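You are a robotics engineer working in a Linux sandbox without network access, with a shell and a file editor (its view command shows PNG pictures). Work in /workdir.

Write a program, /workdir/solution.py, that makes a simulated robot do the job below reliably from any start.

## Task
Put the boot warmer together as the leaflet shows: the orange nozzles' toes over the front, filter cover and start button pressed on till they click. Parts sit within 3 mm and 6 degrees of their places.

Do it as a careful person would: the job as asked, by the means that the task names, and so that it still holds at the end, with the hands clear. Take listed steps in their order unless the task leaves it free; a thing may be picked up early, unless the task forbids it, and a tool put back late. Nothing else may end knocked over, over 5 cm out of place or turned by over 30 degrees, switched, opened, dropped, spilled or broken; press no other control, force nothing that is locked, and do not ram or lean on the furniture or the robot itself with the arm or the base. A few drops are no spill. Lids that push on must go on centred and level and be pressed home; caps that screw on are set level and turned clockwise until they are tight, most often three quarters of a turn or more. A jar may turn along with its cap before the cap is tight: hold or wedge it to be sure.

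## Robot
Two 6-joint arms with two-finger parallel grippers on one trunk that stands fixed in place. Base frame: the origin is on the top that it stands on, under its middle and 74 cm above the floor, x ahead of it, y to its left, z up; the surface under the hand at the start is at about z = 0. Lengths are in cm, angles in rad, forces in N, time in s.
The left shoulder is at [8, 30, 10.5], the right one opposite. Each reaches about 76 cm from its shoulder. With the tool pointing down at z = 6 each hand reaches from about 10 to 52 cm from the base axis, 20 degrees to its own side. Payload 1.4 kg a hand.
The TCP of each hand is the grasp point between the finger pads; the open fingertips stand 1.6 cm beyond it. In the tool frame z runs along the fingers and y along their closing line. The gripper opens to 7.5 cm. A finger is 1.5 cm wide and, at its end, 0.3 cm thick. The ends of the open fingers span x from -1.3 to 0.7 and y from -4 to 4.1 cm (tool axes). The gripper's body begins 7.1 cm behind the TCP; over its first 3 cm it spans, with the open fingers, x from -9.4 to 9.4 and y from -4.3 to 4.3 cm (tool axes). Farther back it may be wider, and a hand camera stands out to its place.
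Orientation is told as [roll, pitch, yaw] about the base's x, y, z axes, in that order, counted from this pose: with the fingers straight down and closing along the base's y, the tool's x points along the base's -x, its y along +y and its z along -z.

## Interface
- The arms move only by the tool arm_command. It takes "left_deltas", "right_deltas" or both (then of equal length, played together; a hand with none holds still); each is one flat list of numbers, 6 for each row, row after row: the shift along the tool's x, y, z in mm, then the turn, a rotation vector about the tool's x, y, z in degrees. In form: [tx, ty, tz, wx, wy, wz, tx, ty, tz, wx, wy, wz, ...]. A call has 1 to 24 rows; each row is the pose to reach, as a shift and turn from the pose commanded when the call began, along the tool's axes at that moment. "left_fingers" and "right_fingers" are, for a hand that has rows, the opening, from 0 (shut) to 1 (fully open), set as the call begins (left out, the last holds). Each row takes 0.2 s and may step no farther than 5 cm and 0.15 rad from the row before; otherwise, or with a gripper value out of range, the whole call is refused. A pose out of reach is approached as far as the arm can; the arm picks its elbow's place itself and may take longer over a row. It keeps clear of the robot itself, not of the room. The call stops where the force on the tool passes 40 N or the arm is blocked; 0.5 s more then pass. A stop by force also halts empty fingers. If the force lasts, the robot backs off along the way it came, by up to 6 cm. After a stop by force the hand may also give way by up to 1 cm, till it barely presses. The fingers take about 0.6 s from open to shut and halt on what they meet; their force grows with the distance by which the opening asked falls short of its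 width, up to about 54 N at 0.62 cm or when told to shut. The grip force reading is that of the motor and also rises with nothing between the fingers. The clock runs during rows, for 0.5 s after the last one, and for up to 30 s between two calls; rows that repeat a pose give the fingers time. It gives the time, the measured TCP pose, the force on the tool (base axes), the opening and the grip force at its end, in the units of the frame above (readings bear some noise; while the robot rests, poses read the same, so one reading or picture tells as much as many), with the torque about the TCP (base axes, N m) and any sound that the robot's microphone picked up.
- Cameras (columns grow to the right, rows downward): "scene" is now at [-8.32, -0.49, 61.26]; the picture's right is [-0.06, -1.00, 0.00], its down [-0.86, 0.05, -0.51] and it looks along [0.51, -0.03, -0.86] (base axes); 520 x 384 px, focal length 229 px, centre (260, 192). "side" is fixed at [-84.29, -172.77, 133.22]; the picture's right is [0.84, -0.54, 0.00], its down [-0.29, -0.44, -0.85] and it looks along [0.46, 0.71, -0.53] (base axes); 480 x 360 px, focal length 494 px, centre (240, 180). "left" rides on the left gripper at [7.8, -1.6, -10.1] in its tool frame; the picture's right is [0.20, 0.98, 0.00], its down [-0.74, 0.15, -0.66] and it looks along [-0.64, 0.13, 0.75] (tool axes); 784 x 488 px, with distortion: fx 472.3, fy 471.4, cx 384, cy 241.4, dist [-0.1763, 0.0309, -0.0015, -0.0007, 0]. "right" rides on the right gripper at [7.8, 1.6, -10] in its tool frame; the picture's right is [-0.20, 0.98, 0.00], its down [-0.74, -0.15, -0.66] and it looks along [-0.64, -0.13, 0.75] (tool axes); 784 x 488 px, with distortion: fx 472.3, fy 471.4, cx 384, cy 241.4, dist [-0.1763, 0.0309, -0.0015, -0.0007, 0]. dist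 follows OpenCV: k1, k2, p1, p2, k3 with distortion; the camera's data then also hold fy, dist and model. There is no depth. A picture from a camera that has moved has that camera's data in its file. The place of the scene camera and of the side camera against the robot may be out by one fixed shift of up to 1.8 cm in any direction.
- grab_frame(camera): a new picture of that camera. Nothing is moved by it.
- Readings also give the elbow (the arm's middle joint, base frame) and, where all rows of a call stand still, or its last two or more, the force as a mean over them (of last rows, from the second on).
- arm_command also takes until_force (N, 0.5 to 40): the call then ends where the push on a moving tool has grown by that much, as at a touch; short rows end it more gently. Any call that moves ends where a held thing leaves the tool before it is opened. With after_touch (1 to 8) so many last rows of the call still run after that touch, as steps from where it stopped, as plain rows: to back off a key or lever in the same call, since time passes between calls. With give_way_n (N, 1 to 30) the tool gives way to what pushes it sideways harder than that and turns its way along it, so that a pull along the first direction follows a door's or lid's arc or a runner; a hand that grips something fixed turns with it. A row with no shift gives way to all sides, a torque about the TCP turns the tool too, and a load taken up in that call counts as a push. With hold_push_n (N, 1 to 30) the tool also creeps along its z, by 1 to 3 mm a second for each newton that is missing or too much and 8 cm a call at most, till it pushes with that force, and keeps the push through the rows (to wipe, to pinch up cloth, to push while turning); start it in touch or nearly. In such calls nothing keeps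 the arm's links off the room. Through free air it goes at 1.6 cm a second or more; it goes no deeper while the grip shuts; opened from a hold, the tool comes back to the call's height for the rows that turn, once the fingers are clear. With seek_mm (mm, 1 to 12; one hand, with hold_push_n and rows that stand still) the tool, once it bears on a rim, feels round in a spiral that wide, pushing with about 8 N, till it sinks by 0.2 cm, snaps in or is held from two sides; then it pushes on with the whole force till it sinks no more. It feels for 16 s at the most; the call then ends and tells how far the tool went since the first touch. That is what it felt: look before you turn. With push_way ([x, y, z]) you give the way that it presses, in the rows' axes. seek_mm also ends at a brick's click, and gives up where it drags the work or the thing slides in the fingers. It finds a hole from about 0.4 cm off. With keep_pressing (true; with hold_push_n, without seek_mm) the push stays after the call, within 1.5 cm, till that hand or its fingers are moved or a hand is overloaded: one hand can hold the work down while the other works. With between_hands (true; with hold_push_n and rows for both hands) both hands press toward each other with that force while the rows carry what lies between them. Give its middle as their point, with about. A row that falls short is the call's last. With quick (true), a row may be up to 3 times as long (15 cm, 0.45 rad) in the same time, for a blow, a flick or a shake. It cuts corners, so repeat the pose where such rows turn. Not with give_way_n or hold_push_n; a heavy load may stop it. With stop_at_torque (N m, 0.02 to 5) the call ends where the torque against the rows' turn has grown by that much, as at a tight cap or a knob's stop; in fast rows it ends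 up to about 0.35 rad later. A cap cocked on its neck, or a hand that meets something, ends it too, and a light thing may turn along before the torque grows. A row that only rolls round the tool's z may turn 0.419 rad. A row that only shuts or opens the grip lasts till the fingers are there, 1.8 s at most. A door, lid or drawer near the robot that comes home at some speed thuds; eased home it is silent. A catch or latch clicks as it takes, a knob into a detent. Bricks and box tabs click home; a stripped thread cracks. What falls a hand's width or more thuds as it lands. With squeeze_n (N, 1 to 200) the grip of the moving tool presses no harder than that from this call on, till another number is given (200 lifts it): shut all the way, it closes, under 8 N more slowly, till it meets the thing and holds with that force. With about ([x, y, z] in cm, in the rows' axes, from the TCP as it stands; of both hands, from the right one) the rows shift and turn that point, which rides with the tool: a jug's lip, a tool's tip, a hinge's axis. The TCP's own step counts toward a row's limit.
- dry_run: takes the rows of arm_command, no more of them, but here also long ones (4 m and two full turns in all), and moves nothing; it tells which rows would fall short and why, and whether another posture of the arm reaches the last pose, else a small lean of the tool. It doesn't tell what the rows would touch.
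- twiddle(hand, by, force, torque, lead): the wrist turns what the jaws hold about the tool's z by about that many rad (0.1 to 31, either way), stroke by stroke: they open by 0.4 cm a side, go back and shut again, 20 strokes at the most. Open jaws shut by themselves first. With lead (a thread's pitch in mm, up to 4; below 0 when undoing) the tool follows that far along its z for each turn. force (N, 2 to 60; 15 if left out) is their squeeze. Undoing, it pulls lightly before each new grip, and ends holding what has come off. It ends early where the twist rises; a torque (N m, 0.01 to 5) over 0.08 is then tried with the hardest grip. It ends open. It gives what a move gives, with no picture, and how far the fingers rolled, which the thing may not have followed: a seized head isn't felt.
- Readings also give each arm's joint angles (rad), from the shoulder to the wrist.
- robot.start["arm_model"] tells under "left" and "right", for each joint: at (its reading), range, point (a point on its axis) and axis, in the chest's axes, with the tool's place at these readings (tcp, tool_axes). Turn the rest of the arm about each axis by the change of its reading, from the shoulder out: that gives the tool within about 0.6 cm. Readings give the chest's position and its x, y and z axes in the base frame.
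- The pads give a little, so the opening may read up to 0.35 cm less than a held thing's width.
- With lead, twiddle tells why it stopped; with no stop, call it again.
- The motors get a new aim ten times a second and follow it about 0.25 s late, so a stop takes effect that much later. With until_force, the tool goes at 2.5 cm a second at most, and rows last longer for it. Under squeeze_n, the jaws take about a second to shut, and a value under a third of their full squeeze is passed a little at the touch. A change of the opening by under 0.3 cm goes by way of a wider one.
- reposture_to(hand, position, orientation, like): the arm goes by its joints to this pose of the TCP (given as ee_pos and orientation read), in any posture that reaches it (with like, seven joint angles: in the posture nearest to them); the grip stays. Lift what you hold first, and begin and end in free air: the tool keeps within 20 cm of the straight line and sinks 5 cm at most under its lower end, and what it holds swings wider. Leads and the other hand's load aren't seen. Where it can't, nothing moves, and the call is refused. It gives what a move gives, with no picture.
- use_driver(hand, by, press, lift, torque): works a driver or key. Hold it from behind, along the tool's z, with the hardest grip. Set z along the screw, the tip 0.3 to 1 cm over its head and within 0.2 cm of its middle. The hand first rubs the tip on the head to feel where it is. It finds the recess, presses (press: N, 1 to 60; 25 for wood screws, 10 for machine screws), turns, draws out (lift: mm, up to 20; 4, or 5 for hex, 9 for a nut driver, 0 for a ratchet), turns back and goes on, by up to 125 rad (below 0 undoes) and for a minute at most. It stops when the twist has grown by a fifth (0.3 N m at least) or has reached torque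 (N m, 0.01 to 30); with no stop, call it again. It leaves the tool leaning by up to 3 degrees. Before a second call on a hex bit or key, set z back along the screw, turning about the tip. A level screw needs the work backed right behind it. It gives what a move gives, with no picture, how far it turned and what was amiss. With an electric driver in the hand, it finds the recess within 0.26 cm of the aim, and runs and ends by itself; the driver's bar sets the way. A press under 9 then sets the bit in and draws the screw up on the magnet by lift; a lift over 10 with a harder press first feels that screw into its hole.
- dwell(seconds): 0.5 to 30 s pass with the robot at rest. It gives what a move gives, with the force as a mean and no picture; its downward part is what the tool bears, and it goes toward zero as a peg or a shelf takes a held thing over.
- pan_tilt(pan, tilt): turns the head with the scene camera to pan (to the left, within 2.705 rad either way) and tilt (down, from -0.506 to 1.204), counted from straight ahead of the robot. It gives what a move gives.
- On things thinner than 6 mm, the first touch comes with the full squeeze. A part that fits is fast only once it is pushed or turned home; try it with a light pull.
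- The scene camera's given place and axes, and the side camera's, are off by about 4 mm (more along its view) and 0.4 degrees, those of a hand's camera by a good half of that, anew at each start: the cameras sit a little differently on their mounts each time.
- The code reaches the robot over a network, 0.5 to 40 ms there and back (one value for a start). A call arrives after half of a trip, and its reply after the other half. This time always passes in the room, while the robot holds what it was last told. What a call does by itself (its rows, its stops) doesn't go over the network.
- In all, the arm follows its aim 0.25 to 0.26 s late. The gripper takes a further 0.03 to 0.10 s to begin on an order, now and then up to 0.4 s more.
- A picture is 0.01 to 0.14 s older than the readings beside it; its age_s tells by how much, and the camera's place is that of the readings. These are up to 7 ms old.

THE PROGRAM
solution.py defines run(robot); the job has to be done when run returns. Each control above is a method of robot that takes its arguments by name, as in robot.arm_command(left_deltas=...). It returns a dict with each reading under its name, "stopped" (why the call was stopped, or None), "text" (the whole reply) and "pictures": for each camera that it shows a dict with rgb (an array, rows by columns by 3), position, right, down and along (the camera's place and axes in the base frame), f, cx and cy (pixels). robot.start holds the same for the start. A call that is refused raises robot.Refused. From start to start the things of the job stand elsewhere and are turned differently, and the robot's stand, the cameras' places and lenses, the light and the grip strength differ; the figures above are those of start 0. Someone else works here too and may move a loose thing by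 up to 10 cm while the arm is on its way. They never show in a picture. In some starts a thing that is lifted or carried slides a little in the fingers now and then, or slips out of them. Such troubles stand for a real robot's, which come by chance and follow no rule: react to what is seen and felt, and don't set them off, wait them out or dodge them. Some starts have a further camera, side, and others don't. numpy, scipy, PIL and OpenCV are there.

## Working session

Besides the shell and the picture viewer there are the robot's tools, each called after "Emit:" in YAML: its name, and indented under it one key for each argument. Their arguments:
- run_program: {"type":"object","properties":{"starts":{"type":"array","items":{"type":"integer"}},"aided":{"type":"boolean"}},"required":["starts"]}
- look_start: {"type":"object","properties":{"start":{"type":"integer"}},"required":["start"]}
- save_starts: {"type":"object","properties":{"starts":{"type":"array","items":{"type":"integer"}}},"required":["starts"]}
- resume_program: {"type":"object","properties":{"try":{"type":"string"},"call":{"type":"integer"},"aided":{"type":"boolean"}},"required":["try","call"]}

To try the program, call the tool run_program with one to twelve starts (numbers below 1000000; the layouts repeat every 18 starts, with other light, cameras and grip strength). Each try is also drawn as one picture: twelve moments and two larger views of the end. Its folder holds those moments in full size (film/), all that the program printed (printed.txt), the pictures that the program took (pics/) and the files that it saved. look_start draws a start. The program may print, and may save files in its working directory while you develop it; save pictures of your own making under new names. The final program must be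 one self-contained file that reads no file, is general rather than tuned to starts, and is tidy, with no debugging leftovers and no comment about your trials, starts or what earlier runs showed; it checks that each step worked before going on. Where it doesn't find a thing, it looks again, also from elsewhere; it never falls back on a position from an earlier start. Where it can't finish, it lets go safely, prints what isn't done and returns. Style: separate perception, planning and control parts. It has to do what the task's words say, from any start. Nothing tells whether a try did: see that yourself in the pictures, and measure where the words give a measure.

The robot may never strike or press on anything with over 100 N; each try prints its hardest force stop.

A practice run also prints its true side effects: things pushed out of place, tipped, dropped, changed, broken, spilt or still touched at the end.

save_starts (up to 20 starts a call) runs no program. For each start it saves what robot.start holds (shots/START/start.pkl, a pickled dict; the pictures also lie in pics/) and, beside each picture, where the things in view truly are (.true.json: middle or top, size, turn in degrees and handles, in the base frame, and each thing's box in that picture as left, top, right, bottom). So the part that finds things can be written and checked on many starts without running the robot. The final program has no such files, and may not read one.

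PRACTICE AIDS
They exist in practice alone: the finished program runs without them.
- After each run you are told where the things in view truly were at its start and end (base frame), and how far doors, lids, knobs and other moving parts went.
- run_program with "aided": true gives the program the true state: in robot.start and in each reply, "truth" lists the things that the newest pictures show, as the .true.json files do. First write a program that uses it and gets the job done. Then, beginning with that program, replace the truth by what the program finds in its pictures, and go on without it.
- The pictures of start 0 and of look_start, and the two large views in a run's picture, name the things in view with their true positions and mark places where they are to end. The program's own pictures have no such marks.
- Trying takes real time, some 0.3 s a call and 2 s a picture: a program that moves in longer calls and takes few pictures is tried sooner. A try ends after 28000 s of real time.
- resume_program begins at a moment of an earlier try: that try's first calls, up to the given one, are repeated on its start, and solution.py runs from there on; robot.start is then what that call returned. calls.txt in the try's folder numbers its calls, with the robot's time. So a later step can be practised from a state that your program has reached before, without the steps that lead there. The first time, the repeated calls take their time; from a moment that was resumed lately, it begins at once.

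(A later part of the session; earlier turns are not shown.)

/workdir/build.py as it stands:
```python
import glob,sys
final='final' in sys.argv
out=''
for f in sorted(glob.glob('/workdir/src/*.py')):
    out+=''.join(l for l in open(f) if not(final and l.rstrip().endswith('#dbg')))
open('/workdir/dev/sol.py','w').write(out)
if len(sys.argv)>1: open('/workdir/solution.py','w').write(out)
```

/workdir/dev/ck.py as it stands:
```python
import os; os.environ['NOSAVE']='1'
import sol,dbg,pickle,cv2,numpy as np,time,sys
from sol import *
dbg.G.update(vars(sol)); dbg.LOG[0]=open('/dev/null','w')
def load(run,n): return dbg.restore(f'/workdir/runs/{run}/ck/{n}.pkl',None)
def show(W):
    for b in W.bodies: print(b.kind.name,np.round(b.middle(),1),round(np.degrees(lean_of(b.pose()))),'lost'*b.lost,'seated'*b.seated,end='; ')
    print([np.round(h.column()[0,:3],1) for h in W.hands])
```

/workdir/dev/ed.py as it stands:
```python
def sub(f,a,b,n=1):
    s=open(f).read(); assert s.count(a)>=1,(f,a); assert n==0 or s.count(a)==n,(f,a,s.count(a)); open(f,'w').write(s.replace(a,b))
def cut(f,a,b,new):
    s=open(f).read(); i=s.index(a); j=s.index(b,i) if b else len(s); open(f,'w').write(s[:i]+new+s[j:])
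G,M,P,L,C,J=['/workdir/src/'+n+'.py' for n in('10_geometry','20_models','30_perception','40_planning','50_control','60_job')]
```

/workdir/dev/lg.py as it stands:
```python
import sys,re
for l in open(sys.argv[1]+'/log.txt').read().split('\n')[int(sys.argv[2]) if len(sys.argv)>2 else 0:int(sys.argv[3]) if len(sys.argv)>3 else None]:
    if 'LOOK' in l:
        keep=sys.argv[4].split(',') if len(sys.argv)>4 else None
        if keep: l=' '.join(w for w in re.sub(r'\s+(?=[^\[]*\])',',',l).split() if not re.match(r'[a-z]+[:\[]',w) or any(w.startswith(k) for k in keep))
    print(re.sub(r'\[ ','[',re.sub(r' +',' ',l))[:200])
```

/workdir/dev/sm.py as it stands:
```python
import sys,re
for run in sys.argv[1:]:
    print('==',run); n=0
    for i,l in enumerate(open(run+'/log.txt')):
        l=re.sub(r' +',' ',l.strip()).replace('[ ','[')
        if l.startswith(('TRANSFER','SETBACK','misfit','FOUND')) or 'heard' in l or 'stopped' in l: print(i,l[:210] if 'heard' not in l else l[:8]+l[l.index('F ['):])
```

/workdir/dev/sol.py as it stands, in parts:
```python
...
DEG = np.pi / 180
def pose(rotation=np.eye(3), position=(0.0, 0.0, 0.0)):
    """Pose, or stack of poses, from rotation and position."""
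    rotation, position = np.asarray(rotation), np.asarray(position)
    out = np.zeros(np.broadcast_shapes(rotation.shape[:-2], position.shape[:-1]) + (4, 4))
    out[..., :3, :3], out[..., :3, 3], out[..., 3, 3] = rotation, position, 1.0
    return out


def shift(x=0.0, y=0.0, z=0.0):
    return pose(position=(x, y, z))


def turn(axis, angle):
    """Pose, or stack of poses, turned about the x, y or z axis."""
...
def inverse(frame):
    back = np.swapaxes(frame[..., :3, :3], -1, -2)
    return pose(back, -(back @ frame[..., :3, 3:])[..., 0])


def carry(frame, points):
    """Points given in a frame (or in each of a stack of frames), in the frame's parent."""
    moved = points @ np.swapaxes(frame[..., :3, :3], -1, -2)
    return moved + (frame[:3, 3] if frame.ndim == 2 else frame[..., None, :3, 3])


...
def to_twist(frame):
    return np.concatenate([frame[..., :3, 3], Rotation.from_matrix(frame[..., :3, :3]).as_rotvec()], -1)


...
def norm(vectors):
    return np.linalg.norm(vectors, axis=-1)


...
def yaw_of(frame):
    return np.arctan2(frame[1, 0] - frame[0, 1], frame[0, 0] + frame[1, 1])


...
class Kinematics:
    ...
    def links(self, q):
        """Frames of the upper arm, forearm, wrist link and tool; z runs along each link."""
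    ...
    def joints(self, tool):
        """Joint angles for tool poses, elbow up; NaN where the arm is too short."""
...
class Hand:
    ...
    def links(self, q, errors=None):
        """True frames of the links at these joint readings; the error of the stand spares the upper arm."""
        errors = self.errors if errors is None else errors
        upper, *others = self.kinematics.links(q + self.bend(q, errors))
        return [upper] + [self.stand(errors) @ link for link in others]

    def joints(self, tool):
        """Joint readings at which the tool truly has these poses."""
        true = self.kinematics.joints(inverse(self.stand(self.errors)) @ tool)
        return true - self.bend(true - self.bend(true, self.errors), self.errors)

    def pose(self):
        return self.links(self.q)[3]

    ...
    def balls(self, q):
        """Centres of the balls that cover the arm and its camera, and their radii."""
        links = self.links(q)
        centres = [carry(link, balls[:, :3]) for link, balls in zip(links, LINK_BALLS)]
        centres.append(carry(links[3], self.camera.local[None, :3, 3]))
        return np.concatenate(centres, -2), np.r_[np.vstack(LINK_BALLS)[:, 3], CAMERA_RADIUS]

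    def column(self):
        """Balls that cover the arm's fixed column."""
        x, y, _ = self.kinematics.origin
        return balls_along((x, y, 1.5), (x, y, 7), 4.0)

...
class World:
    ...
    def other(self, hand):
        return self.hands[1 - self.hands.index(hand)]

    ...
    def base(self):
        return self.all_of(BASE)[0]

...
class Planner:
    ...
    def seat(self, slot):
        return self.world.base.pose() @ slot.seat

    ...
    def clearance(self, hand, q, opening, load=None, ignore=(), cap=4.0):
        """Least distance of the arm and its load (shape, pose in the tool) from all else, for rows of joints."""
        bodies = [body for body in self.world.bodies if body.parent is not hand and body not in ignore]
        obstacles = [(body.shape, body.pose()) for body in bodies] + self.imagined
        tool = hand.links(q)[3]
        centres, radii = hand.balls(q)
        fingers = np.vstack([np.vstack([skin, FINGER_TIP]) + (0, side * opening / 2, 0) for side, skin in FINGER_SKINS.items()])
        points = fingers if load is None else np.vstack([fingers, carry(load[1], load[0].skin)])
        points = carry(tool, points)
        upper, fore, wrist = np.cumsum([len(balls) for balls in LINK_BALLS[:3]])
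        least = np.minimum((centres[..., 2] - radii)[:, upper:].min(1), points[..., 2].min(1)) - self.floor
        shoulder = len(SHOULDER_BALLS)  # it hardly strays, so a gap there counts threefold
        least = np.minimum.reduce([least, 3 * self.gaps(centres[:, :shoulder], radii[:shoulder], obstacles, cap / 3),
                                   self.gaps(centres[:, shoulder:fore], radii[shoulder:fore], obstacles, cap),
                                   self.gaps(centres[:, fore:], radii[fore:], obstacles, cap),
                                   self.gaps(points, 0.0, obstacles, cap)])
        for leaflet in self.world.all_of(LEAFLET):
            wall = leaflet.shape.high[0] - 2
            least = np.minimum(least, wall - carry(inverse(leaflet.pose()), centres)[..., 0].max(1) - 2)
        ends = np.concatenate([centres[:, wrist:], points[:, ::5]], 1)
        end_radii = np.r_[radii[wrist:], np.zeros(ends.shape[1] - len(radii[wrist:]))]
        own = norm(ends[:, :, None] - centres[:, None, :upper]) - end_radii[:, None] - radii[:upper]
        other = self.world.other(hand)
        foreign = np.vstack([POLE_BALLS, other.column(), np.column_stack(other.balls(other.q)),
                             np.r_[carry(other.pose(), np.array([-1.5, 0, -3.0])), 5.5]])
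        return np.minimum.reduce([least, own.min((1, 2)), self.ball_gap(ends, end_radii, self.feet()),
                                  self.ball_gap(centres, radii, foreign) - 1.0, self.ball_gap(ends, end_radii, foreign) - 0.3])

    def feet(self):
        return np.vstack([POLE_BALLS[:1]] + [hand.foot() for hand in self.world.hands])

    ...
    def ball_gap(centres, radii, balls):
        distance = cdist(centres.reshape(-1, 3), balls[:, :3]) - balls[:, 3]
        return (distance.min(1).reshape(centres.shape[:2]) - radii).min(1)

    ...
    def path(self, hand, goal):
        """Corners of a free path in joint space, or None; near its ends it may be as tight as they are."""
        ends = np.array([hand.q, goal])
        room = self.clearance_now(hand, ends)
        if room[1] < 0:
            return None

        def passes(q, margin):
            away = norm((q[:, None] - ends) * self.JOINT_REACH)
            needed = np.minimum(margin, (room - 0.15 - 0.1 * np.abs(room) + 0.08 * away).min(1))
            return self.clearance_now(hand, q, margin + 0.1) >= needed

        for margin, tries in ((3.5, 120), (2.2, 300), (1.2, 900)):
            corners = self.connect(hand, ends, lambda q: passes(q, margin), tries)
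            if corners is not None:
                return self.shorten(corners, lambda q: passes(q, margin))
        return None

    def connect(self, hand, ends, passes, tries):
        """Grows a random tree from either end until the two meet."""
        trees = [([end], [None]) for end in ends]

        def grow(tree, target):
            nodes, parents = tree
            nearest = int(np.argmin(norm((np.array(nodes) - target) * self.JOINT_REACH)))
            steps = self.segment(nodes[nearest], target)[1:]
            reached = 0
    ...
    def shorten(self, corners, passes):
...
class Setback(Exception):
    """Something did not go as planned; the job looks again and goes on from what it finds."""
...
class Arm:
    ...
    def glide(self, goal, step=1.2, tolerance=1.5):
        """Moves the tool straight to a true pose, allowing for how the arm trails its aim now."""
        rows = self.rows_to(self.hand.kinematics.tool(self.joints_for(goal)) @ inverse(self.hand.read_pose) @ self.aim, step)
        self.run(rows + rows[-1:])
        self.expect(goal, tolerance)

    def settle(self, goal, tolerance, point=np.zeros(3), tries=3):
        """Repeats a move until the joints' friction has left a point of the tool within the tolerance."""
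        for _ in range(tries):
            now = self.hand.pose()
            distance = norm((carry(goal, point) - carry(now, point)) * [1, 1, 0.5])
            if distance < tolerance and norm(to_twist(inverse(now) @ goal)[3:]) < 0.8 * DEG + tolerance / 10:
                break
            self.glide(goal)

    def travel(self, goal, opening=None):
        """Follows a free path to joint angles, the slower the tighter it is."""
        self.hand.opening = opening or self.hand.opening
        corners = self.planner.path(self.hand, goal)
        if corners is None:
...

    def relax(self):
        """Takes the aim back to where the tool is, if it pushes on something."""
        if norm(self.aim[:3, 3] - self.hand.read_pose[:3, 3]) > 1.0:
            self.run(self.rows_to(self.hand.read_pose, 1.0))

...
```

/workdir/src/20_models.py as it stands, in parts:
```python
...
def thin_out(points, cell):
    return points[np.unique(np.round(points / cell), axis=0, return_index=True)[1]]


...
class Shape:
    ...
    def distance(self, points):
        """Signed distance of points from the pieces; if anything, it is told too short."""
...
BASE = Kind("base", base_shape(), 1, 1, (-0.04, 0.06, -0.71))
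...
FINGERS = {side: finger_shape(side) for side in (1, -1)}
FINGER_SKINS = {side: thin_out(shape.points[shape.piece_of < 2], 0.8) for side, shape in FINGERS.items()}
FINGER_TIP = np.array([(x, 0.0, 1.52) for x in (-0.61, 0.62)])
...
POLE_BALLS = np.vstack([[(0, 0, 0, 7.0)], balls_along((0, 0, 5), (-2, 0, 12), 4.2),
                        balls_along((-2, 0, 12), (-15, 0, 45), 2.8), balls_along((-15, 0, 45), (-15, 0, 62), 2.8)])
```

```bash
cd /workdir/dev; cat > t_a.py <<'EOF'
from ck import *
job=load('015_start104',135); W=job.world; PL=job.planner; h=W.hands[0]; T=job.transfer; body=T.body; slot=T.slot
facing = turn("z", yaw_of(inverse(PL.seat(slot)) @ T.goal))
tool=shift(z=.8) @ PL.seat(slot) @ facing @ inverse(body.local); q=h.joints(tool)[None]
print(np.round(tool,2))
for b in W.bodies:
    c=PL.clearance(h,q,h.opening,ignore=[o for o in W.bodies if o is not b])[0]
    if c<2: print(b.kind.name,c)
print(PL.clearance(h,q,h.opening,ignore=W.bodies))
fingers = np.vstack([np.vstack([skin, FINGER_TIP]) + (0, side * h.opening / 2, 0) for side, skin in FINGER_SKINS.items()])
p=carry(inverse(W.base.pose())@tool,fingers); d=BASE.shape.distance(p); print(p[np.argmin(d)],d.min(), np.round(body.local,2),h.opening)
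EOF
python3 t_a.py
```

```text
[[-0.29  0.96  0.03 15.64]
 [ 0.94  0.29 -0.16  0.63]
 [-0.16 -0.01 -0.99  7.79]
 [ 0.    0.    0.    1.  ]]
base -0.17447764364699592
leaflet -0.17447764364699592
drip pan -0.17447764364699592
teal nozzle -0.17447764364699592
start button -0.17447764364699592
grey tube -0.17447764364699592
grey tube -0.17447764364699592
cedar cartridge -0.17447764364699592
orange nozzle -0.17447764364699592
air filter -0.17447764364699592
filter cover -0.17447764364699592
teal nozzle -0.17447764364699592
black tube -0.17447764364699592
grey tube -0.17447764364699592
orange nozzle -0.17447764364699592
grey tube -0.17447764364699592
black tube -0.17447764364699592
[-0.17447764]
[ 8.25989803 -5.44482449  6.33956613] 1.0173326750882683 [[-0.99 -0.   -0.16  0.02]
 [ 0.    1.   -0.01  0.04]
 [ 0.16 -0.01 -0.99  2.  ]
 [ 0.    0.    0.    1.  ]] 2.67
```

```bash
cd /workdir/dev && python3 - <<'EOF'
from ed import *
sub(M,"FINGER_SKINS = {side: thin_out(shape.points[shape.piece_of < 2], 0.8) for side, shape in FINGERS.items()}",
"""FINGER_BRACE = np.vstack([np.linspace((-3.0, y, -1.2), (-8.6, y, -4.9), 8) for y in (0.2, 1.3)])  # room to leave behind a finger
FINGER_SKINS = {side: np.vstack([thin_out(shape.points[shape.piece_of < 2], 0.8), FINGER_BRACE * [1, side, 1]])
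                for side, shape in FINGERS.items()}""")
sub(P,'''    def column(self):''','''    def fist(self, q):
        """Centre and radius of a ball that covers the fingers."""
        return carry(self.links(q)[3], np.array([[-1.5, 0, -3.0]])), np.array([5.5])

    def column(self):''')
cut(L,"        foreign = np.vstack([POLE_BALLS, other.column(), np.column_stack(other.balls(other.q)),","    def feet(self)",'''        moving = np.vstack([np.column_stack(other.balls(other.q)), np.column_stack(other.fist(other.q))])
        foreign = np.vstack([POLE_BALLS, other.column(), moving])
        return np.minimum.reduce([least, own.min((1, 2)), self.ball_gap(ends, end_radii, self.feet()),
                                  self.ball_gap(centres, radii, foreign) - 1.0, self.ball_gap(ends, end_radii, foreign) - 0.3,
                                  self.ball_gap(*hand.fist(q), moving) - 1.0])

''')
cut(L,"        for margin, tries in ((3.5, 120)","    def connect(",'''        for margin, tries in ((3.5, 120), (2.2, 300), (1.2, 900)):
            paths = []
            while len(paths) < 3 and (corners := self.connect(hand, ends, lambda q: passes(q, margin), tries)):
                paths.append(self.shorten(corners, lambda q: passes(q, margin)))
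                if self.length(paths[-1]) < 1.4 * self.length(ends) + 15:
                    break
            if paths:
                return min(paths, key=self.length)
        return None

    def length(self, corners):
        return norm(np.diff(corners, axis=0) * self.JOINT_REACH).sum()

''')
sub(C,'''                break
            self.glide(goal)
''','''                break
            self.glide(goal)
            if self.strained():
                self.relax()
                raise Setback(f"the {self.name} arm has met something")
''')
sub(C,'''    def relax(self):
        """Takes the aim back to where the tool is, if it pushes on something."""
        if norm(self.aim[:3, 3] - self.hand.read_pose[:3, 3]) > 1.0:
''','''    def strained(self):
        """Whether the tool trails its aim by more than friction and weight account for."""
        lag = to_twist(inverse(self.aim) @ self.hand.read_pose)
        return norm(lag[:3]) > 1.1 or norm(lag[3:]) > 2.2 * DEG

    def relax(self):
        """Takes the aim back to where the tool is, if it pushes on something."""
        if self.strained():
''')
EOF
cd .. && python3 build.py && cd dev && (python3 t_plan.py 0 1 2 3 4 5 6 7 8 > p0.txt 2>&1 & python3 t_plan.py 9 10 11 12 13 14 15 16 17 > p1.txt 2>&1; wait); cat p0.txt p1.txt | sed 's/ [a-z]*:[lr][0-9]*\/0\.[0-9]//g'
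```

```text
0 35s(9) ora:l45/1.8 ora>T:r0/4.1
1 49s(12) fil>T:r10/3.0 ora>T:l0/3.6 ora>T:l30/4.5
2 34s(8) ora:r50/1.2 ora>T:r20/4.0
3 45s(11) fil>T:r10/3.1 ora>T:l10/3.7 ora>T:r0/4.3
4 29s(7) dri:l5/3.1 fil>T:r10/3.3
5 39s(9) dri:r30/1.8 ora>T:r20/4.0 ora>T:r10/4.2
6 34s(7) ora>T:r10/4.2 ora:r50/1.1 ora:l40/1.8
7 41s(9) ora>T:r0/3.7 ora>T:l0/4.9
8 35s(8) ora>T:r10/4.5 ora:r50/1.3 ora:l40/1.6
9 31s(8) gre:l20/1.7 ora:l50/1.2
10 43s(9) ora>T:r0/4.7 ora:l60/1.4 ora>T:l0/4.3
11 33s(9) ora>T:r0/4.5
12 34s(9) dri:l20/1.5 bla:l30/1.2 ora>T:l10/3.7
13 55s(14) dri:l35/3.3 bla>T:r0/3.6 ora>T:l0/4.1 ora:r40/1.0 ora>T:r10/3.7
14 41s(9) air:r10/1.1 tea:r20/1.0 ora>T:l10/4.4 ora:l60/1.4 ora>T:r20/3.9
15 43s(11) dri:l40/1.0 tea:r30/1.2 ora>T:l0/3.4 ora>T:r0/4.3 ora:l60/1.1
16 32s(8) dri:r15/5.7 sta:r40/1.3 gre:r15/2.2 ora>T:l10/3.7
17 37s(9) ora>T:l10/3.8 ora>T:r10/4.1
```

```bash
cd /workdir && python3 build.py dev
```

```text
(no output)
```

Emit:
run_program:
  starts: [124,126,128,129,130,131]
  aided: true

```text
start 124: the program ran to its end; ended at 896 s after 481 calls; force stops 0; side effects: none; picture: runs/016_start124/film.png
truly, at the start (base frame, cm): boot warmer base middle [39.1, -23.1, 3.6], turned -86.0 degrees; drip pan middle [37.8, -3.1, 0.8], turned 0.0 degrees; long grey tube middle [46.0, 7.8, 5.2], turned -54.0 degrees; long grey tube middle [52.7, 19.3, 5.2], turned 24.0 degrees; long grey tube middle [48.8, -50.2, 5.2], turned 95.0 degrees; long grey tube middle [14.4, -33.1, 5.2], turned 85.0 degrees; short black tube middle [7.8, -9.3, 3.7], turned 59.0 degrees; orange boot nozzle middle [28.9, 5.3, 3.2], turned 152.0 degrees; teal glove nozzle middle [37.1, 12.7, 3.4], turned -71.0 degrees; short black tube middle [11.7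, -47.1, 3.7], turned -78.0 degrees; orange boot nozzle middle [29.2, -53.1, 3.2], turned -78.0 degrees; teal glove nozzle middle [36.6, -43.8, 3.4], turned -89.0 degrees; air filter middle [19.8, -45.1, 1.6], turned 9.0 degrees; cedar cartridge middle [25.2, -60.4, 1.6], turned -38.0 degrees; filter cover middle [41.5, -58.9, 1.9], turned -25.0 degrees; start button middle [36.3, 19.6, 0.9], turned -53.0 degrees
truly, at the end (base frame, cm): boot warmer base middle [39.1, -23.1, 3.6], turned -86.0 degrees; drip pan middle [43.2, -22.8, 5.8], turned 93.0 degrees; long grey tube middle [44.0, -33.7, 10.6], turned -117.0 degrees; long grey tube middle [43.6, -26.5, 10.6], turned -31.0 degrees; long grey tube middle [43.1, -19.3, 10.6], turned 147.0 degrees; long grey tube middle [42.6, -12.1, 10.6], turned -79.0 degrees; short black tube middle [43.9, -33.7, 17.6], turned 1.0 degrees; orange boot nozzle middle [41.2, -12.2, 22.6], turned -88.0 degrees; teal glove nozzle middle [43.5, -26.5, 17.3], turned -145.0 degrees; short black tube middle [42.5, -12.1, 17.6], turned 32.0 degrees; orange boot nozzle middle [42.7, -33.8, 22.6], turned -86.0 degrees; teal glove nozzle middle [43.1, -19.4, 17.3], turned -101.0 degrees; air filter middle [33.7, -14.4, 6.6], turned 110.0 degrees; cedar cartridge middle [33.9, -18.7, 6.6], turned 40.0 degrees; filter cover middle [33.9, -16.4, 6.9], turned 94.0 degrees; start button middle [34.7, -32.9, 5.9], turned -74.0 degrees
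Setback: the right arm was held up.
Setback: the right arm was held up.
Setback: the right arm was held up.
Setback: the right arm was held up.
Setback: the right arm was held up.
Setback: the right arm was held up.
Setback: the right arm was held up.
Setback: the right arm was held up.
Setback: the right arm was held up.
The boot warmer is put together.

start 126: the program ran to its end; ended at 651 s after 407 calls; force stops 0; side effects: none; picture: runs/016_start126/film.png
truly, at the start (base frame, cm): boot warmer base middle [32.5, -10.4, 3.6], turned -169.0 degrees; drip pan middle [35.4, 7.9, 0.8], turned -3.0 degrees; long grey tube middle [45.7, 22.8, 5.2], turned 136.0 degrees; long grey tube middle [7.7, 14.9, 5.2], turned -146.0 degrees; long grey tube middle [17.3, -38.9, 5.2], turned 23.0 degrees; long grey tube middle [50.1, -42.5, 5.2], turned -57.0 degrees; short black tube middle [25.3, 36.1, 3.7], turned -178.0 degrees; orange boot nozzle middle [23.5, 16.8, 3.2], turned -104.0 degrees; teal glove nozzle middle [37.9, 19.4, 3.4], turned -91.0 degrees; short black tube middle [22.8, -28.9, 3.7], turned -133.0 degrees; orange boot nozzle middle [29.6, -44.0, 3.2], turned -95.0 degrees; teal glove nozzle middle [35.8, -37.5, 3.4], turned -76.0 degrees; air filter middle [30.3, -28.5, 1.6], turned -110.0 degrees; cedar cartridge middle [49.7, -34.7, 1.6], turned -58.0 degrees; filter cover middle [40.5, -51.3, 1.9], turned 95.0 degrees; start button middle [23.7, 23.0, 0.9], turned -87.0 degrees
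truly, at the end (base frame, cm): boot warmer base middle [32.5, -10.4, 3.6], turned -169.0 degrees; drip pan middle [33.4, -14.5, 5.8], turned 11.0 degrees; long grey tube middle [22.7, -16.7, 10.6], turned 60.0 degrees; long grey tube middle [36.9, -13.8, 10.6], turned 156.0 degrees; long grey tube middle [29.8, -15.2, 10.6], turned 115.0 degrees; long grey tube middle [43.9, -12.3, 10.6], turned -15.0 degrees; short black tube middle [22.7, -16.7, 17.6], turned 49.0 degrees; orange boot nozzle middle [22.5, -15.5, 22.6], turned -168.0 degrees; teal glove nozzle middle [29.8, -15.2, 17.3], turned -127.0 degrees; short black tube middle [43.9, -12.4, 17.6], turned -104.0 degrees; orange boot nozzle middle [43.6, -11.1, 22.6], turned -167.0 degrees; teal glove nozzle middle [36.9, -13.8, 17.3], turned -5.0 degrees; air filter middle [40.5, -3.8, 6.6], turned -77.0 degrees; cedar cartridge middle [36.1, -4.7, 6.6], turned 1.0 degrees; filter cover middle [38.4, -4.3, 6.9], turned -169.0 degrees; start button middle [22.2, -7.4, 5.9], turned 151.0 degrees
The boot warmer is put together.

start 128: the program ran to its end; ended at 618 s after 383 calls; force stops 0; side effects: none; picture: runs/016_start128/film.png
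truly, at the start (base frame, cm): boot warmer base middle [16.3, 1.2, 3.6], turned -85.0 degrees; drip pan middle [35.0, 1.0, 0.8], turned 84.0 degrees; long grey tube middle [46.9, 5.9, 5.2], turned -43.0 degrees; long grey tube middle [20.4, 24.0, 5.2], turned 67.0 degrees; long grey tube middle [20.7, -20.1, 5.2], turned 155.0 degrees; long grey tube middle [40.5, -52.1, 5.2], turned -28.0 degrees; short black tube middle [36.8, 40.9, 3.7], turned 125.0 degrees; orange boot nozzle middle [29.5, 23.4, 3.2], turned -83.0 degrees; teal glove nozzle middle [37.7, 33.0, 3.4], turned 122.0 degrees; short black tube middle [55.8, -32.8, 3.7], turned 13.0 degrees; orange boot nozzle middle [37.9, -32.5, 3.2], turned -76.0 degrees; teal glove nozzle middle [40.2, -20.8, 3.4], turned -115.0 degrees; air filter middle [30.1, -32.0, 1.6], turned -81.0 degrees; cedar cartridge middle [25.6, -41.8, 1.6], turned 73.0 degrees; filter cover middle [34.9, -42.4, 1.9], turned -87.0 degrees; start button middle [22.4, 32.2, 0.9], turned -85.0 degrees
truly, at the end (base frame, cm): boot warmer base middle [16.3, 1.2, 3.6], turned -85.0 degrees; drip pan middle [20.5, 1.4, 5.8], turned 95.0 degrees; long grey tube middle [20.2, 5.1, 10.6], turned -70.0 degrees; long grey tube middle [21.3, -9.2, 10.6], turned -20.0 degrees; long grey tube middle [19.5, 12.3, 10.6], turned 166.0 degrees; long grey tube middle [20.8, -2.0, 10.6], turned 58.0 degrees; short black tube middle [19.6, 12.4, 17.6], turned 50.0 degrees; orange boot nozzle middle [18.3, 12.3, 22.6], turned -84.0 degrees; teal glove nozzle middle [20.2, 5.1, 17.3], turned 60.0 degrees; short black tube middle [21.4, -9.2, 17.6], turned 64.0 degrees; orange boot nozzle middle [20.0, -9.4, 22.6], turned -87.0 degrees; teal glove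 nozzle middle [20.9, -2.0, 17.3], turned -66.0 degrees; air filter middle [10.8, 9.8, 6.6], turned 0.0 degrees; cedar cartridge middle [11.0, 5.5, 6.6], turned -167.0 degrees; filter cover middle [10.9, 7.8, 6.9], turned 95.0 degrees; start button middle [12.1, -8.7, 5.9], turned 156.0 degrees
The boot warmer is put together.

start 129: the program ran to its end; ended at 708 s after 426 calls; force stops 0; side effects: none; picture: runs/016_start129/film.png
truly, at the start (base frame, cm): boot warmer base middle [26.1, 3.2, 3.6], turned 157.0 degrees; drip pan middle [37.8, 26.9, 0.8], turned 0.0 degrees; long grey tube middle [16.7, 25.8, 5.2], turned 24.0 degrees; long grey tube middle [45.4, 48.0, 5.2], turned -82.0 degrees; long grey tube middle [43.6, -15.6, 5.2], turned 140.0 degrees; long grey tube middle [28.0, -23.7, 5.2], turned 77.0 degrees; short black tube middle [13.1, 47.6, 3.7], turned -138.0 degrees; orange boot nozzle middle [21.4, 36.8, 3.2], turned -99.0 degrees; teal glove nozzle middle [36.2, 36.8, 3.4], turned -87.0 degrees; short black tube middle [42.8, -44.4, 3.7], turned 139.0 degrees; orange boot nozzle middle [39.2, -23.6, 3.2], turned -100.0 degrees; teal glove nozzle middle [34.5, -15.9, 3.4], turned 99.0 degrees; air filter middle [21.6, -14.6, 1.6], turned -120.0 degrees; cedar cartridge middle [48.8, -24.1, 1.6], turned -51.0 degrees; filter cover middle [25.2, -32.4, 1.9], turned -9.0 degrees; start button middle [28.7, 37.8, 0.9], turned -63.0 degrees
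truly, at the end (base frame, cm): boot warmer base middle [26.1, 3.2, 3.6], turned 157.0 degrees; drip pan middle [24.5, -0.7, 5.8], turned -23.0 degrees; long grey tube middle [14.4, 3.5, 10.6], turned -86.0 degrees; long grey tube middle [21.1, 0.7, 10.6], turned -166.0 degrees; long grey tube middle [27.8, -2.0, 10.6], turned 167.0 degrees; long grey tube middle [34.5, -4.8, 10.6], turned 96.0 degrees; short black tube middle [14.5, 3.6, 17.6], turned 39.0 degrees; orange boot nozzle middle [15.0, 4.9, 22.6], turned 158.0 degrees; teal glove nozzle middle [21.1, 0.7, 17.3], turned -167.0 degrees; short black tube middle [34.5, -4.8, 17.6], turned -132.0 degrees; orange boot nozzle middle [35.1, -3.5, 22.6], turned 158.0 degrees; teal glove nozzle middle [27.8, -1.9, 17.3], turned 121.0 degrees; air filter middle [36.4, 4.1, 6.6], turned -89.0 degrees; cedar cartridge middle [32.3, 5.9, 6.6], turned -11.0 degrees; filter cover middle [34.4, 5.0, 6.9], turned 158.0 degrees; start button middle [19.3, 11.5, 5.9], turned -103.0 degrees
The boot warmer is put together.

start 130: the program ran to its end; ended at 719 s after 474 calls; force stops 0; side effects: none; picture: runs/016_start130/film.png
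truly, at the start (base frame, cm): boot warmer base middle [40.0, 7.3, 3.6], turned -91.0 degrees; drip pan middle [37.6, 28.1, 0.8], turned 0.0 degrees; long grey tube middle [48.3, 35.7, 5.2], turned 42.0 degrees; long grey tube middle [22.3, 19.9, 5.2], turned -11.0 degrees; long grey tube middle [43.3, -14.5, 5.2], turned 71.0 degrees; long grey tube middle [28.6, -39.4, 5.2], turned -124.0 degrees; short black tube middle [54.8, 50.6, 3.7], turned 37.0 degrees; orange boot nozzle middle [21.8, 36.3, 3.2], turned -113.0 degrees; teal glove nozzle middle [36.9, 35.3, 3.4], turned -92.0 degrees; short black tube middle [45.3, -38.7, 3.7], turned 28.0 degrees; orange boot nozzle middle [41.8, -24.5, 3.2], turned -50.0 degrees; teal glove nozzle middle [33.8, -16.3, 3.4], turned -18.0 degrees; air filter middle [18.3, -8.2, 1.6], turned -123.0 degrees; cedar cartridge middle [57.9, -25.7, 1.6], turned -9.0 degrees; filter cover middle [19.3, -26.0, 1.9], turned -24.0 degrees; start button middle [32.2, 43.4, 0.9], turned -78.0 degrees
truly, at the end (base frame, cm): boot warmer base middle [40.0, 7.3, 3.6], turned -91.0 degrees; drip pan middle [44.2, 7.1, 5.8], turned -91.0 degrees; long grey tube middle [44.5, 18.0, 10.6], turned 14.0 degrees; long grey tube middle [44.1, 3.6, 10.6], turned -38.0 degrees; long grey tube middle [44.4, 10.8, 10.6], turned 115.0 degrees; long grey tube middle [43.9, -3.5, 10.6], turned -62.0 degrees; short black tube middle [44.5, 18.0, 17.6], turned 1.0 degrees; orange boot nozzle middle [43.3, 18.0, 22.6], turned -91.0 degrees; teal glove nozzle middle [44.3, 10.8, 17.3], turned -124.0 degrees; short black tube middle [44.0, -3.6, 17.6], turned 85.0 degrees; orange boot nozzle middle [42.7, -3.6, 22.6], turned -90.0 degrees; teal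 glove nozzle middle [44.1, 3.7, 17.3], turned -8.0 degrees; air filter middle [35.4, 16.5, 6.6], turned -64.0 degrees; filter cover middle [35.4, 14.4, 6.9], turned 89.0 degrees; start button middle [34.8, -2.1, 5.9], turned -150.0 degrees; light switch rocker middle [73.5, 40.0, 45.3], turned to 7.0 degrees (shut -7.0, open 7.0)
truly, parts that move: light switch rocker turns from -7 (shut) to 7 (open) degrees: 7 at the start, 7 to 7 on the way, 7 at the end
Setback: the left arm was stopped in row 4 (left hand): the held thing left the tool; the commanded pose is now the measured one.
The drip pan has fallen.
Setback: the left arm was held up.
The boot warmer is put together.

start 131: the program ran to its end; ended at 807 s after 468 calls; force stops 0; side effects: none; picture: runs/016_start131/film.png
truly, at the start (base frame, cm): boot warmer base middle [28.0, -20.6, 3.6], turned 7.0 degrees; drip pan middle [37.6, -4.7, 0.8], turned 4.0 degrees; long grey tube middle [44.4, 6.6, 5.2], turned -19.0 degrees; long grey tube middle [15.0, 10.7, 5.2], turned -37.0 degrees; long grey tube middle [17.1, -40.5, 5.2], turned 160.0 degrees; long grey tube middle [32.4, -38.0, 5.2], turned 163.0 degrees; short black tube middle [14.3, -2.7, 3.7], turned 164.0 degrees; orange boot nozzle middle [27.9, 6.8, 3.2], turned -88.0 degrees; teal glove nozzle middle [39.1, 15.3, 3.4], turned -94.0 degrees; short black tube middle [44.0, -35.6, 3.7], turned -25.0 degrees; orange boot nozzle middle [38.0, -55.7, 3.2], turned 105.0 degrees; teal glove nozzle middle [40.5, -45.2, 3.4], turned -119.0 degrees; air filter middle [30.0, -50.2, 1.6], turned -65.0 degrees; cedar cartridge middle [57.0, -55.1, 1.6], turned -108.0 degrees; filter cover middle [20.5, -64.4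, 1.9], turned -37.0 degrees; start button middle [30.4, 15.3, 0.9], turned -21.0 degrees
truly, at the end (base frame, cm): boot warmer base middle [28.0, -20.6, 3.6], turned 7.0 degrees; drip pan middle [27.6, -16.5, 5.8], turned 7.0 degrees; long grey tube middle [16.8, -17.7, 10.6], turned -71.0 degrees; long grey tube middle [31.1, -16.1, 10.6], turned -94.0 degrees; long grey tube middle [24.0, -16.9, 10.6], turned -99.0 degrees; long grey tube middle [38.3, -15.2, 10.6], turned -160.0 degrees; short black tube middle [16.7, -17.8, 17.6], turned 156.0 degrees; orange boot nozzle middle [17.0, -19.0, 22.6], turned 7.0 degrees; teal glove nozzle middle [23.9, -16.9, 17.3], turned -161.0 degrees; short black tube middle [38.3, -15.2, 17.6], turned -31.0 degrees; orange boot nozzle middle [38.5, -16.4, 22.6], turned 8.0 degrees; teal glove nozzle middle [31.2, -16.1, 17.3], turned -83.0 degrees; air filter middle [19.6, -26.4, 6.6], turned -27.0 degrees; cedar cartridge middle [23.8, -26.0, 6.6], turned -92.0 degrees; filter cover middle [21.6, -26.2, 6.9], turned 7.0 degrees; start button middle [38.0, -24.5, 5.9], turned -73.0 degrees
The boot warmer is put together.
```

```bash
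cd /workdir; python3 dev/sm.py runs/016_start124 | grep -v "misfit\|FOUND" | cut -c1-130 | head -40; n=$(grep -n SETBACK runs/016_start124/log.txt | head -1| cut -d: -f1);  python3 dev/lg.py runs/016_start124 $((n-9)) $((n+12)) xx | cut -c1-150
```

```text
== runs/016_start124
23 TRANSFER drip pan right at [37.8 -3.5 -0. ] -> slot [43.3 -23.3 5. ] lean 0 tilt 25 wide 6.7 cost 3.3 real 60s
52 TRANSFER cedar cartridge right at [25.4 -60.6 -0. ] -> slot [34. -19. 5.4] lean 0 tilt 10 wide 4.6 cost 0.0 real 98s
76 TRANSFER air filter right at [19.7 -45.7 -0. ] -> slot [33.7 -14.5 5.4] lean 0 tilt 10 wide 5.4 cost 0.0 real 129s
112 TRANSFER filter cover right at [41.5 -59.2 -0. ] -> slot [33.9 -16.7 5.3] lean 0 tilt 10 wide 7.5 cost 0.2 real 181s
146 #132 236F [1 1 2] o0.0 g0 {'heard': 'snap'}
151 TRANSFER start button right at [36.3 19.3 -0. ] -> slot [34.8 -33.2 5.2] lean 0 tilt 40 wide 5.0 cost 1.3 real 237s
185 #167 297F [0 -1 13] o0.07 g0 {'heard': 'snap'}
191 TRANSFER grey tube right at [48.9 -50.5 0. ] -> slot [43. -19.5 5.4] lean 0 tilt 20 wide 6.2 cost 0.0 real 297s
215 TRANSFER grey tube right at [46. 7.6 0. ] -> slot [44. -33.9 5.4] lean 0 tilt 30 wide 6.2 cost 0.2 real 332s
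239 TRANSFER grey tube right at [52.7 19. -0. ] -> slot [43.5 -26.7 5.4] lean 0 tilt 60 wide 6.2 cost 0.7 real 366s
265 TRANSFER grey tube right at [14.4 -33.5 0. ] -> slot [42.6 -12.3 5.4] lean 0 tilt 10 wide 6.2 cost 2.0 real 401s
271 SETBACK the right arm was held up
276 TRANSFER grey tube right at [14.4 -33.4 0. ] -> slot [42.5 -12.3 5.4] lean 0 tilt 10 wide 6.2 cost 4.0 real 416s
282 SETBACK the right arm was held up
286 TRANSFER grey tube right at [14.4 -33.4 0. ] -> slot [42.5 -12.3 5.4] lean 0 tilt 10 wide 6.2 cost 5.9 real 431s
292 SETBACK the right arm was held up
296 TRANSFER grey tube right at [14.4 -33.4 0. ] -> slot [42.5 -12.3 5.4] lean 0 tilt 10 wide 5.1 cost 7.7 real 460s
302 SETBACK the right arm was held up
307 TRANSFER grey tube right at [14.4 -33.4 0. ] -> slot [42.5 -12.4 5.4] lean 0 tilt 10 wide 5.1 cost 9.4 real 492s
313 SETBACK the right arm was held up
318 TRANSFER grey tube right at [14.4 -33.4 0. ] -> slot [42.5 -12.4 5.4] lean 0 tilt 10 wide 5.1 cost 11.3 real 523s
324 SETBACK the right arm was held up
329 TRANSFER grey tube right at [14.4 -33.4 0. ] -> slot [42.5 -12.4 5.4] lean 0 tilt 10 wide 5.1 cost 13.0 real 550s
335 SETBACK the right arm was held up
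340 TRANSFER grey tube right at [14.4 -33.4 0. ] -> slot [42.5 -12.4 5.4] lean 0 tilt 10 wide 5.1 cost 14.6 real 578s
346 SETBACK the right arm was held up
351 TRANSFER grey tube right at [14.4 -33.4 0. ] -> slot [42.5 -12.4 5.4] lean 0 tilt 10 wide 5.1 cost 16.4 real 611s
357 SETBACK the right arm was held up
362 TRANSFER grey tube right at [14.4 -33.4 0. ] -> slot [42.5 -12.4 5.4] lean 0 tilt 10 wide 6.2 cost 18.0 real 641s
389 TRANSFER teal nozzle right at [37.1 12.4 -0. ] -> slot [43.4 -26.7 13.9] lean 0 tilt 30 wide 6.2 cost 0.2 real 690s
412 TRANSFER teal nozzle right at [36.5 -44. -0. ] -> slot [43. -19.5 13.9] lean 0 tilt 30 wide 6.2 cost 0.6 real 721s
436 TRANSFER black tube right at [7.8 -9.6 -0. ] -> slot [43.9 -33.9 13.9] lean 0 tilt 30 wide 6.2 cost 0.2 real 755s
460 TRANSFER black tube right at [11.7 -47.4 0. ] -> slot [42.6 -12.4 13.9] lean 0 tilt 30 wide 6.2 cost 0.3 real 785s
487 TRANSFER orange nozzle right at [30.4 -53.1 0. ] -> slot [43.9 -34. 19.4] lean 0 tilt 40 wide 5.7 cost 0.6 real 821s
513 TRANSFER orange nozzle left at [28.3 3.9 0. ] -> table [35.1 20.6 0. ] lean 0 tilt 0 wide 5.7 cost 3.6 real 852s
536 TRANSFER orange nozzle right at [35.6 21.2 0. ] -> slot [42.6 -12.4 19.4] lean 0 tilt 40 wide 5.7 cost 0.3 real 881s
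#235 404 r n11 [35.09 -43.65 36.77] lag [0.13 0.03 -0.22] [0.4 0.2 0.3] F [1 1 -1] o5.3 g0 
#236 LOOK 77 scene | err
TRANSFER grey tube right at [14.4 -33.5 0. ] -> slot [42.6 -12.3 5.4] lean 0 tilt 10 wide 6.2 cost 2.0 real 401s
#237 410 r n18 [14.83 -34.8 10.81] lag [0.08 -0.18 -0.07] [-0.5 -0.1 0.6] F [0 0 0] o6.2 g0 {'fingers': 0.82} 
#238 LOOK 78 right | err
#239 412 r n5 [14.51 -33.89 8.01] lag [0. 0. 0.] [0. 0. 0.] F [0 -2 1] o6.2 g0 
#240 LOOK 79 right | err
#241 414 r n4 [14.5 -33.9 7.85] lag [0. 0. 0.] [0. 0. 0.] F [-1 1 1] o6.2 g0 
SETBACK the right arm was held up
CHECKPOINT 241
#242 416 r n8 [14.78 -34.48 12.49] lag [-0.05 0.18 -0.32] [0.3 -0. -0.1] F [0 1 0] o6.2 g0 
#243 420 r n18 [34.87 -43.7 36.33] lag [-0.05 -0.04 -0.6 ] [1. 0.3 -0.2] F [-1 -1 -1] o6.2 g0 
#244 LOOK 80 scene | err
TRANSFER grey tube right at [14.4 -33.4 0. ] -> slot [42.5 -12.3 5.4] lean 0 tilt 10 wide 6.2 cost 4.0 real 416s
#245 427 r n18 [14.82 -34.35 10.72] lag [0.01 0.1 -0.2 ] [0.1 0. 0.2] F [-1 2 -1] o6.2 g0 {'fingers': 0.82} 
#246 LOOK 81 right | err
#247 429 r n5 [14.56 -33.76 7.1 ] lag [-0.01 0.03 -0.12] [0. 0.2 -0. ] F [0 -2 0] o6.2 g0 
#248 LOOK 82 right | err
#249 431 r n4 [14.53 -33.81 7.07] lag [0. 0. 0.] [0. 0. 0.] F [0 -2 0] o6.2 g0 
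SETBACK the right arm was held up
CHECKPOINT 249
```

```bash
cd /workdir && for n in $(grep -n SETBACK runs/016_start130/log.txt | cut -d: -f1); do python3 dev/lg.py runs/016_start130 $((n-12)) $((n+14)) pan | cut -c1-170; echo; done
```

```text
#19 48 l n10 [32.3 18.85 17.52] lag [-0.02 -0.02 -0.06] [0.2 -0. 0.1] F [2 -1 2] o7.5 g0 
#20 LOOK 6 left pan:0.98/0.1 | err
#21 53 l n17 [34.15 43.1 38.28] lag [0.08 -0.04 -0.16] [0.2 0.2 -0.6] F [0 -1 1] o7.5 g0 
TRANSFER drip pan left at [37.6 28. -0. ] -> slot [44.2 7.1 5. ] lean 0 tilt 5 wide 6.7 cost 3.0 real 65s
#22 58 l n16 [39.72 28.24 8.53] lag [-0.02 0.17 0.13] [-0.1 -0.5 0.4] F [-2 0 0] o6.71 g0 {'fingers': 0.89} 
#23 LOOK 7 left pan:0.97/0.5 | err
#24 60 l n5 [39.4 27.91 4.51] lag [0.01 0.07 0.26] [-0.2 -0.3 0.3] F [0 0 2] o6.71 g0 
#25 LOOK 8 left pan:0.97/0.5 | err
#26 62 l n4 [39.21 27.97 1.86] lag [0.05 -0.02 0.24] [-0.1 0. 0.1] F [1 0 0] o6.71 g0 
#27 64 l n3 [39.23 27.98 1.86] lag [0.07 -0.01 0.23] [-0.1 -0.2 0. ] F [1 0 1] o5.57 g39 {'n': 40, 'fingers': 0.0} 
#28 66 l n4 [39.13 27.92 5.02] lag [0. 0. 0.] [0. 0. 0.] F [-1 0 -2] o1.58 g0 stopped in row 4 (left hand): the held thing left the tool; the commanded pose is now the me
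SETBACK the left arm was stopped in row 4 (left hand): the held thing left the tool; the commanded pose is now the measured one
CHECKPOINT 28
#29 67 l n3 [39.16 27.95 4.99] lag [0.03 0.03 -0.03] [-0.1 -0.1 0.2] F [0 1 0] o0.0 g36 {'n': 40, 'fingers': 0.0} 
#30 70 l n15 [33.87 43.25 38.54] lag [-0.06 -0.03 0.01] [-0.2 0. -0.2] F [0 0 2] o0.0 g36 
#31 LOOK 9 scene pan:0.92/1.0? | err
FOUND black[55. 50.7 3.7]t0 air[18.4 -8.3 1.6]t0 MISSING []
TRANSFER drip pan left at [37.6 27.8 -0. ] -> slot [44.3 7.2 5. ] lean 0 tilt 30 wide 6.7 cost 3.1 real 80s
#32 76 l n14 [33.81 27.79 7.58] lag [-0.03 0.04 0.14] [0.1 -0.1 -0. ] F [4 1 2] o6.64 g0 {'fingers': 0.89} 
#33 LOOK 10 left pan:0.97/0.6 | err
#34 78 l n5 [36.08 27.64 4.08] lag [0.02 -0. 0.23] [0.1 -0.4 0.1] F [0 0 1] o6.64 g0 
#35 LOOK 11 left pan:0.97/0.7 | err
#36 80 l n4 [37.41 27.81 1.84] lag [0.03 0.07 0.26] [-0.2 -0.2 0.3] F [-1 0 0] o6.64 g0 
#37 82 l n3 [37.49 27.79 1.84] lag [0.11 0.04 0.26] [0. -0.4 0.2] F [-2 0 0] o5.54 g39 {'n': 40, 'fingers': 0.0} 
#38 83 l n4 [37.09 27.86 4.75] lag [-0.29 0.08 -0.35] [0.1 1.1 0. ] F [-1 -1 -5] o5.54 g38 
#39 87 l n17 [44.53 8.01 11.52] lag [0.04 0.29 -0.05] [0.1 0.2 0.5] F [-11 4 -4] o5.54 g38 

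#256 401 l n7 [42.9 18.65 17.31] lag [0.05 0.06 -0.26] [0.3 0.5 -0. ] F [6 -2 2] o5.3 g0 
#257 LOOK 81 left pan:0.95/0.3 | err
CHECKPOINT 257
#258 405 l n15 [34.52 43.39 38.28] lag [0.09 -0.08 -0.09] [-0.2 0.3 -0.4] F [1 -1 2] o5.3 g0 
#259 LOOK 82 scene pan:0.83/0.9 | err
TRANSFER grey tube left at [22.7 19.9 0. ] -> slot [44.6 10.8 5.4] lean 0 tilt 20 wide 6.2 cost 0.1 real 431s
#260 413 l n16 [20.97 21.19 12.64] lag [0.14 -0.03 0.23] [-0.3 -0.4 0.1] F [-2 -2 3] o6.2 g0 {'fingers': 0.82} 
#261 LOOK 83 left pan:0.87/0.2 | err
#262 415 l n5 [21.72 20.64 8.64] lag [-0.04 0.08 0.24] [-0.1 -0.1 -0.2] F [-3 4 -2] o6.2 g0 
#263 LOOK 84 left pan:0.84/0.1 | err
#264 416 l n4 [22.03 20.43 7.93] lag [0. 0. 0.] [0. 0. 0.] F [0 1 1] o6.2 g0 
SETBACK the left arm was held up
CHECKPOINT 264
#265 421 l n19 [34.49 43.25 37.79] lag [0.06 -0.23 -0.61] [-0.4 0.6 -0.4] F [1 0 -1] o6.2 g0 
#266 LOOK 85 scene pan:0.81/0.9 | err
TRANSFER grey tube left at [43.7 -14.6 0. ] -> slot [44.7 10.7 5.4] lean 0 tilt 40 wide 6.2 cost 0.3 real 447s
#267 431 l n23 [40.61 -11.62 11.22] lag [-0.12 0.04 -0.07] [-0.3 -0.1 0.2] F [-1 1 0] o6.2 g0 {'fingers': 0.82} 
#268 LOOK 86 left pan:0.95/0.1 | err
#269 433 l n5 [42.27 -13.32 8.07] lag [-0.21 0.13 -0.18] [0.1 -0. -0. ] F [-2 2 0] o6.2 g0 
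#270 LOOK 87 left pan:0.95/0.1 | err
#271 435 l n4 [43.42 -14.89 6.49] lag [-0.32 -0.26 0.08] [-0.1 -0.1 -0.1] F [6 -7 2] o6.2 g0 
#272 436 l n2 [43.86 -14.51 6.36] lag [-0.13 -0.22 0.14] [-0.3 -0.3 -0.1] F [3 -5 1] o6.2 g0 
#273 437 l n2 [43.76 -14.51 6.24] lag [-0.04 -0.17 0.08] [-0.2 -0.2 0. ] F [0 1 -1] o6.2 g0 
#274 439 l n3 [43.83 -14.53 6.02] lag [0.03 -0.2 -0.14] [-0.2 -0.2 -0.2] F [2 -2 1] o3.89 g34 {'n': 40, 'fingers': 0.0} 
#275 440 l n4 [43.7 -14.35 9.11] lag [-0.11 -0.03 -0.55] [0.2 0.1 -0.1] F [-2 2 -1] o3.89 g34 
#276 443 l n12 [44.65 10.58 15.4 ] lag [-0.06 -0.17 -0.54] [0.5 0.3 -0.2] F [2 -2 1] o3.89 g35 
```

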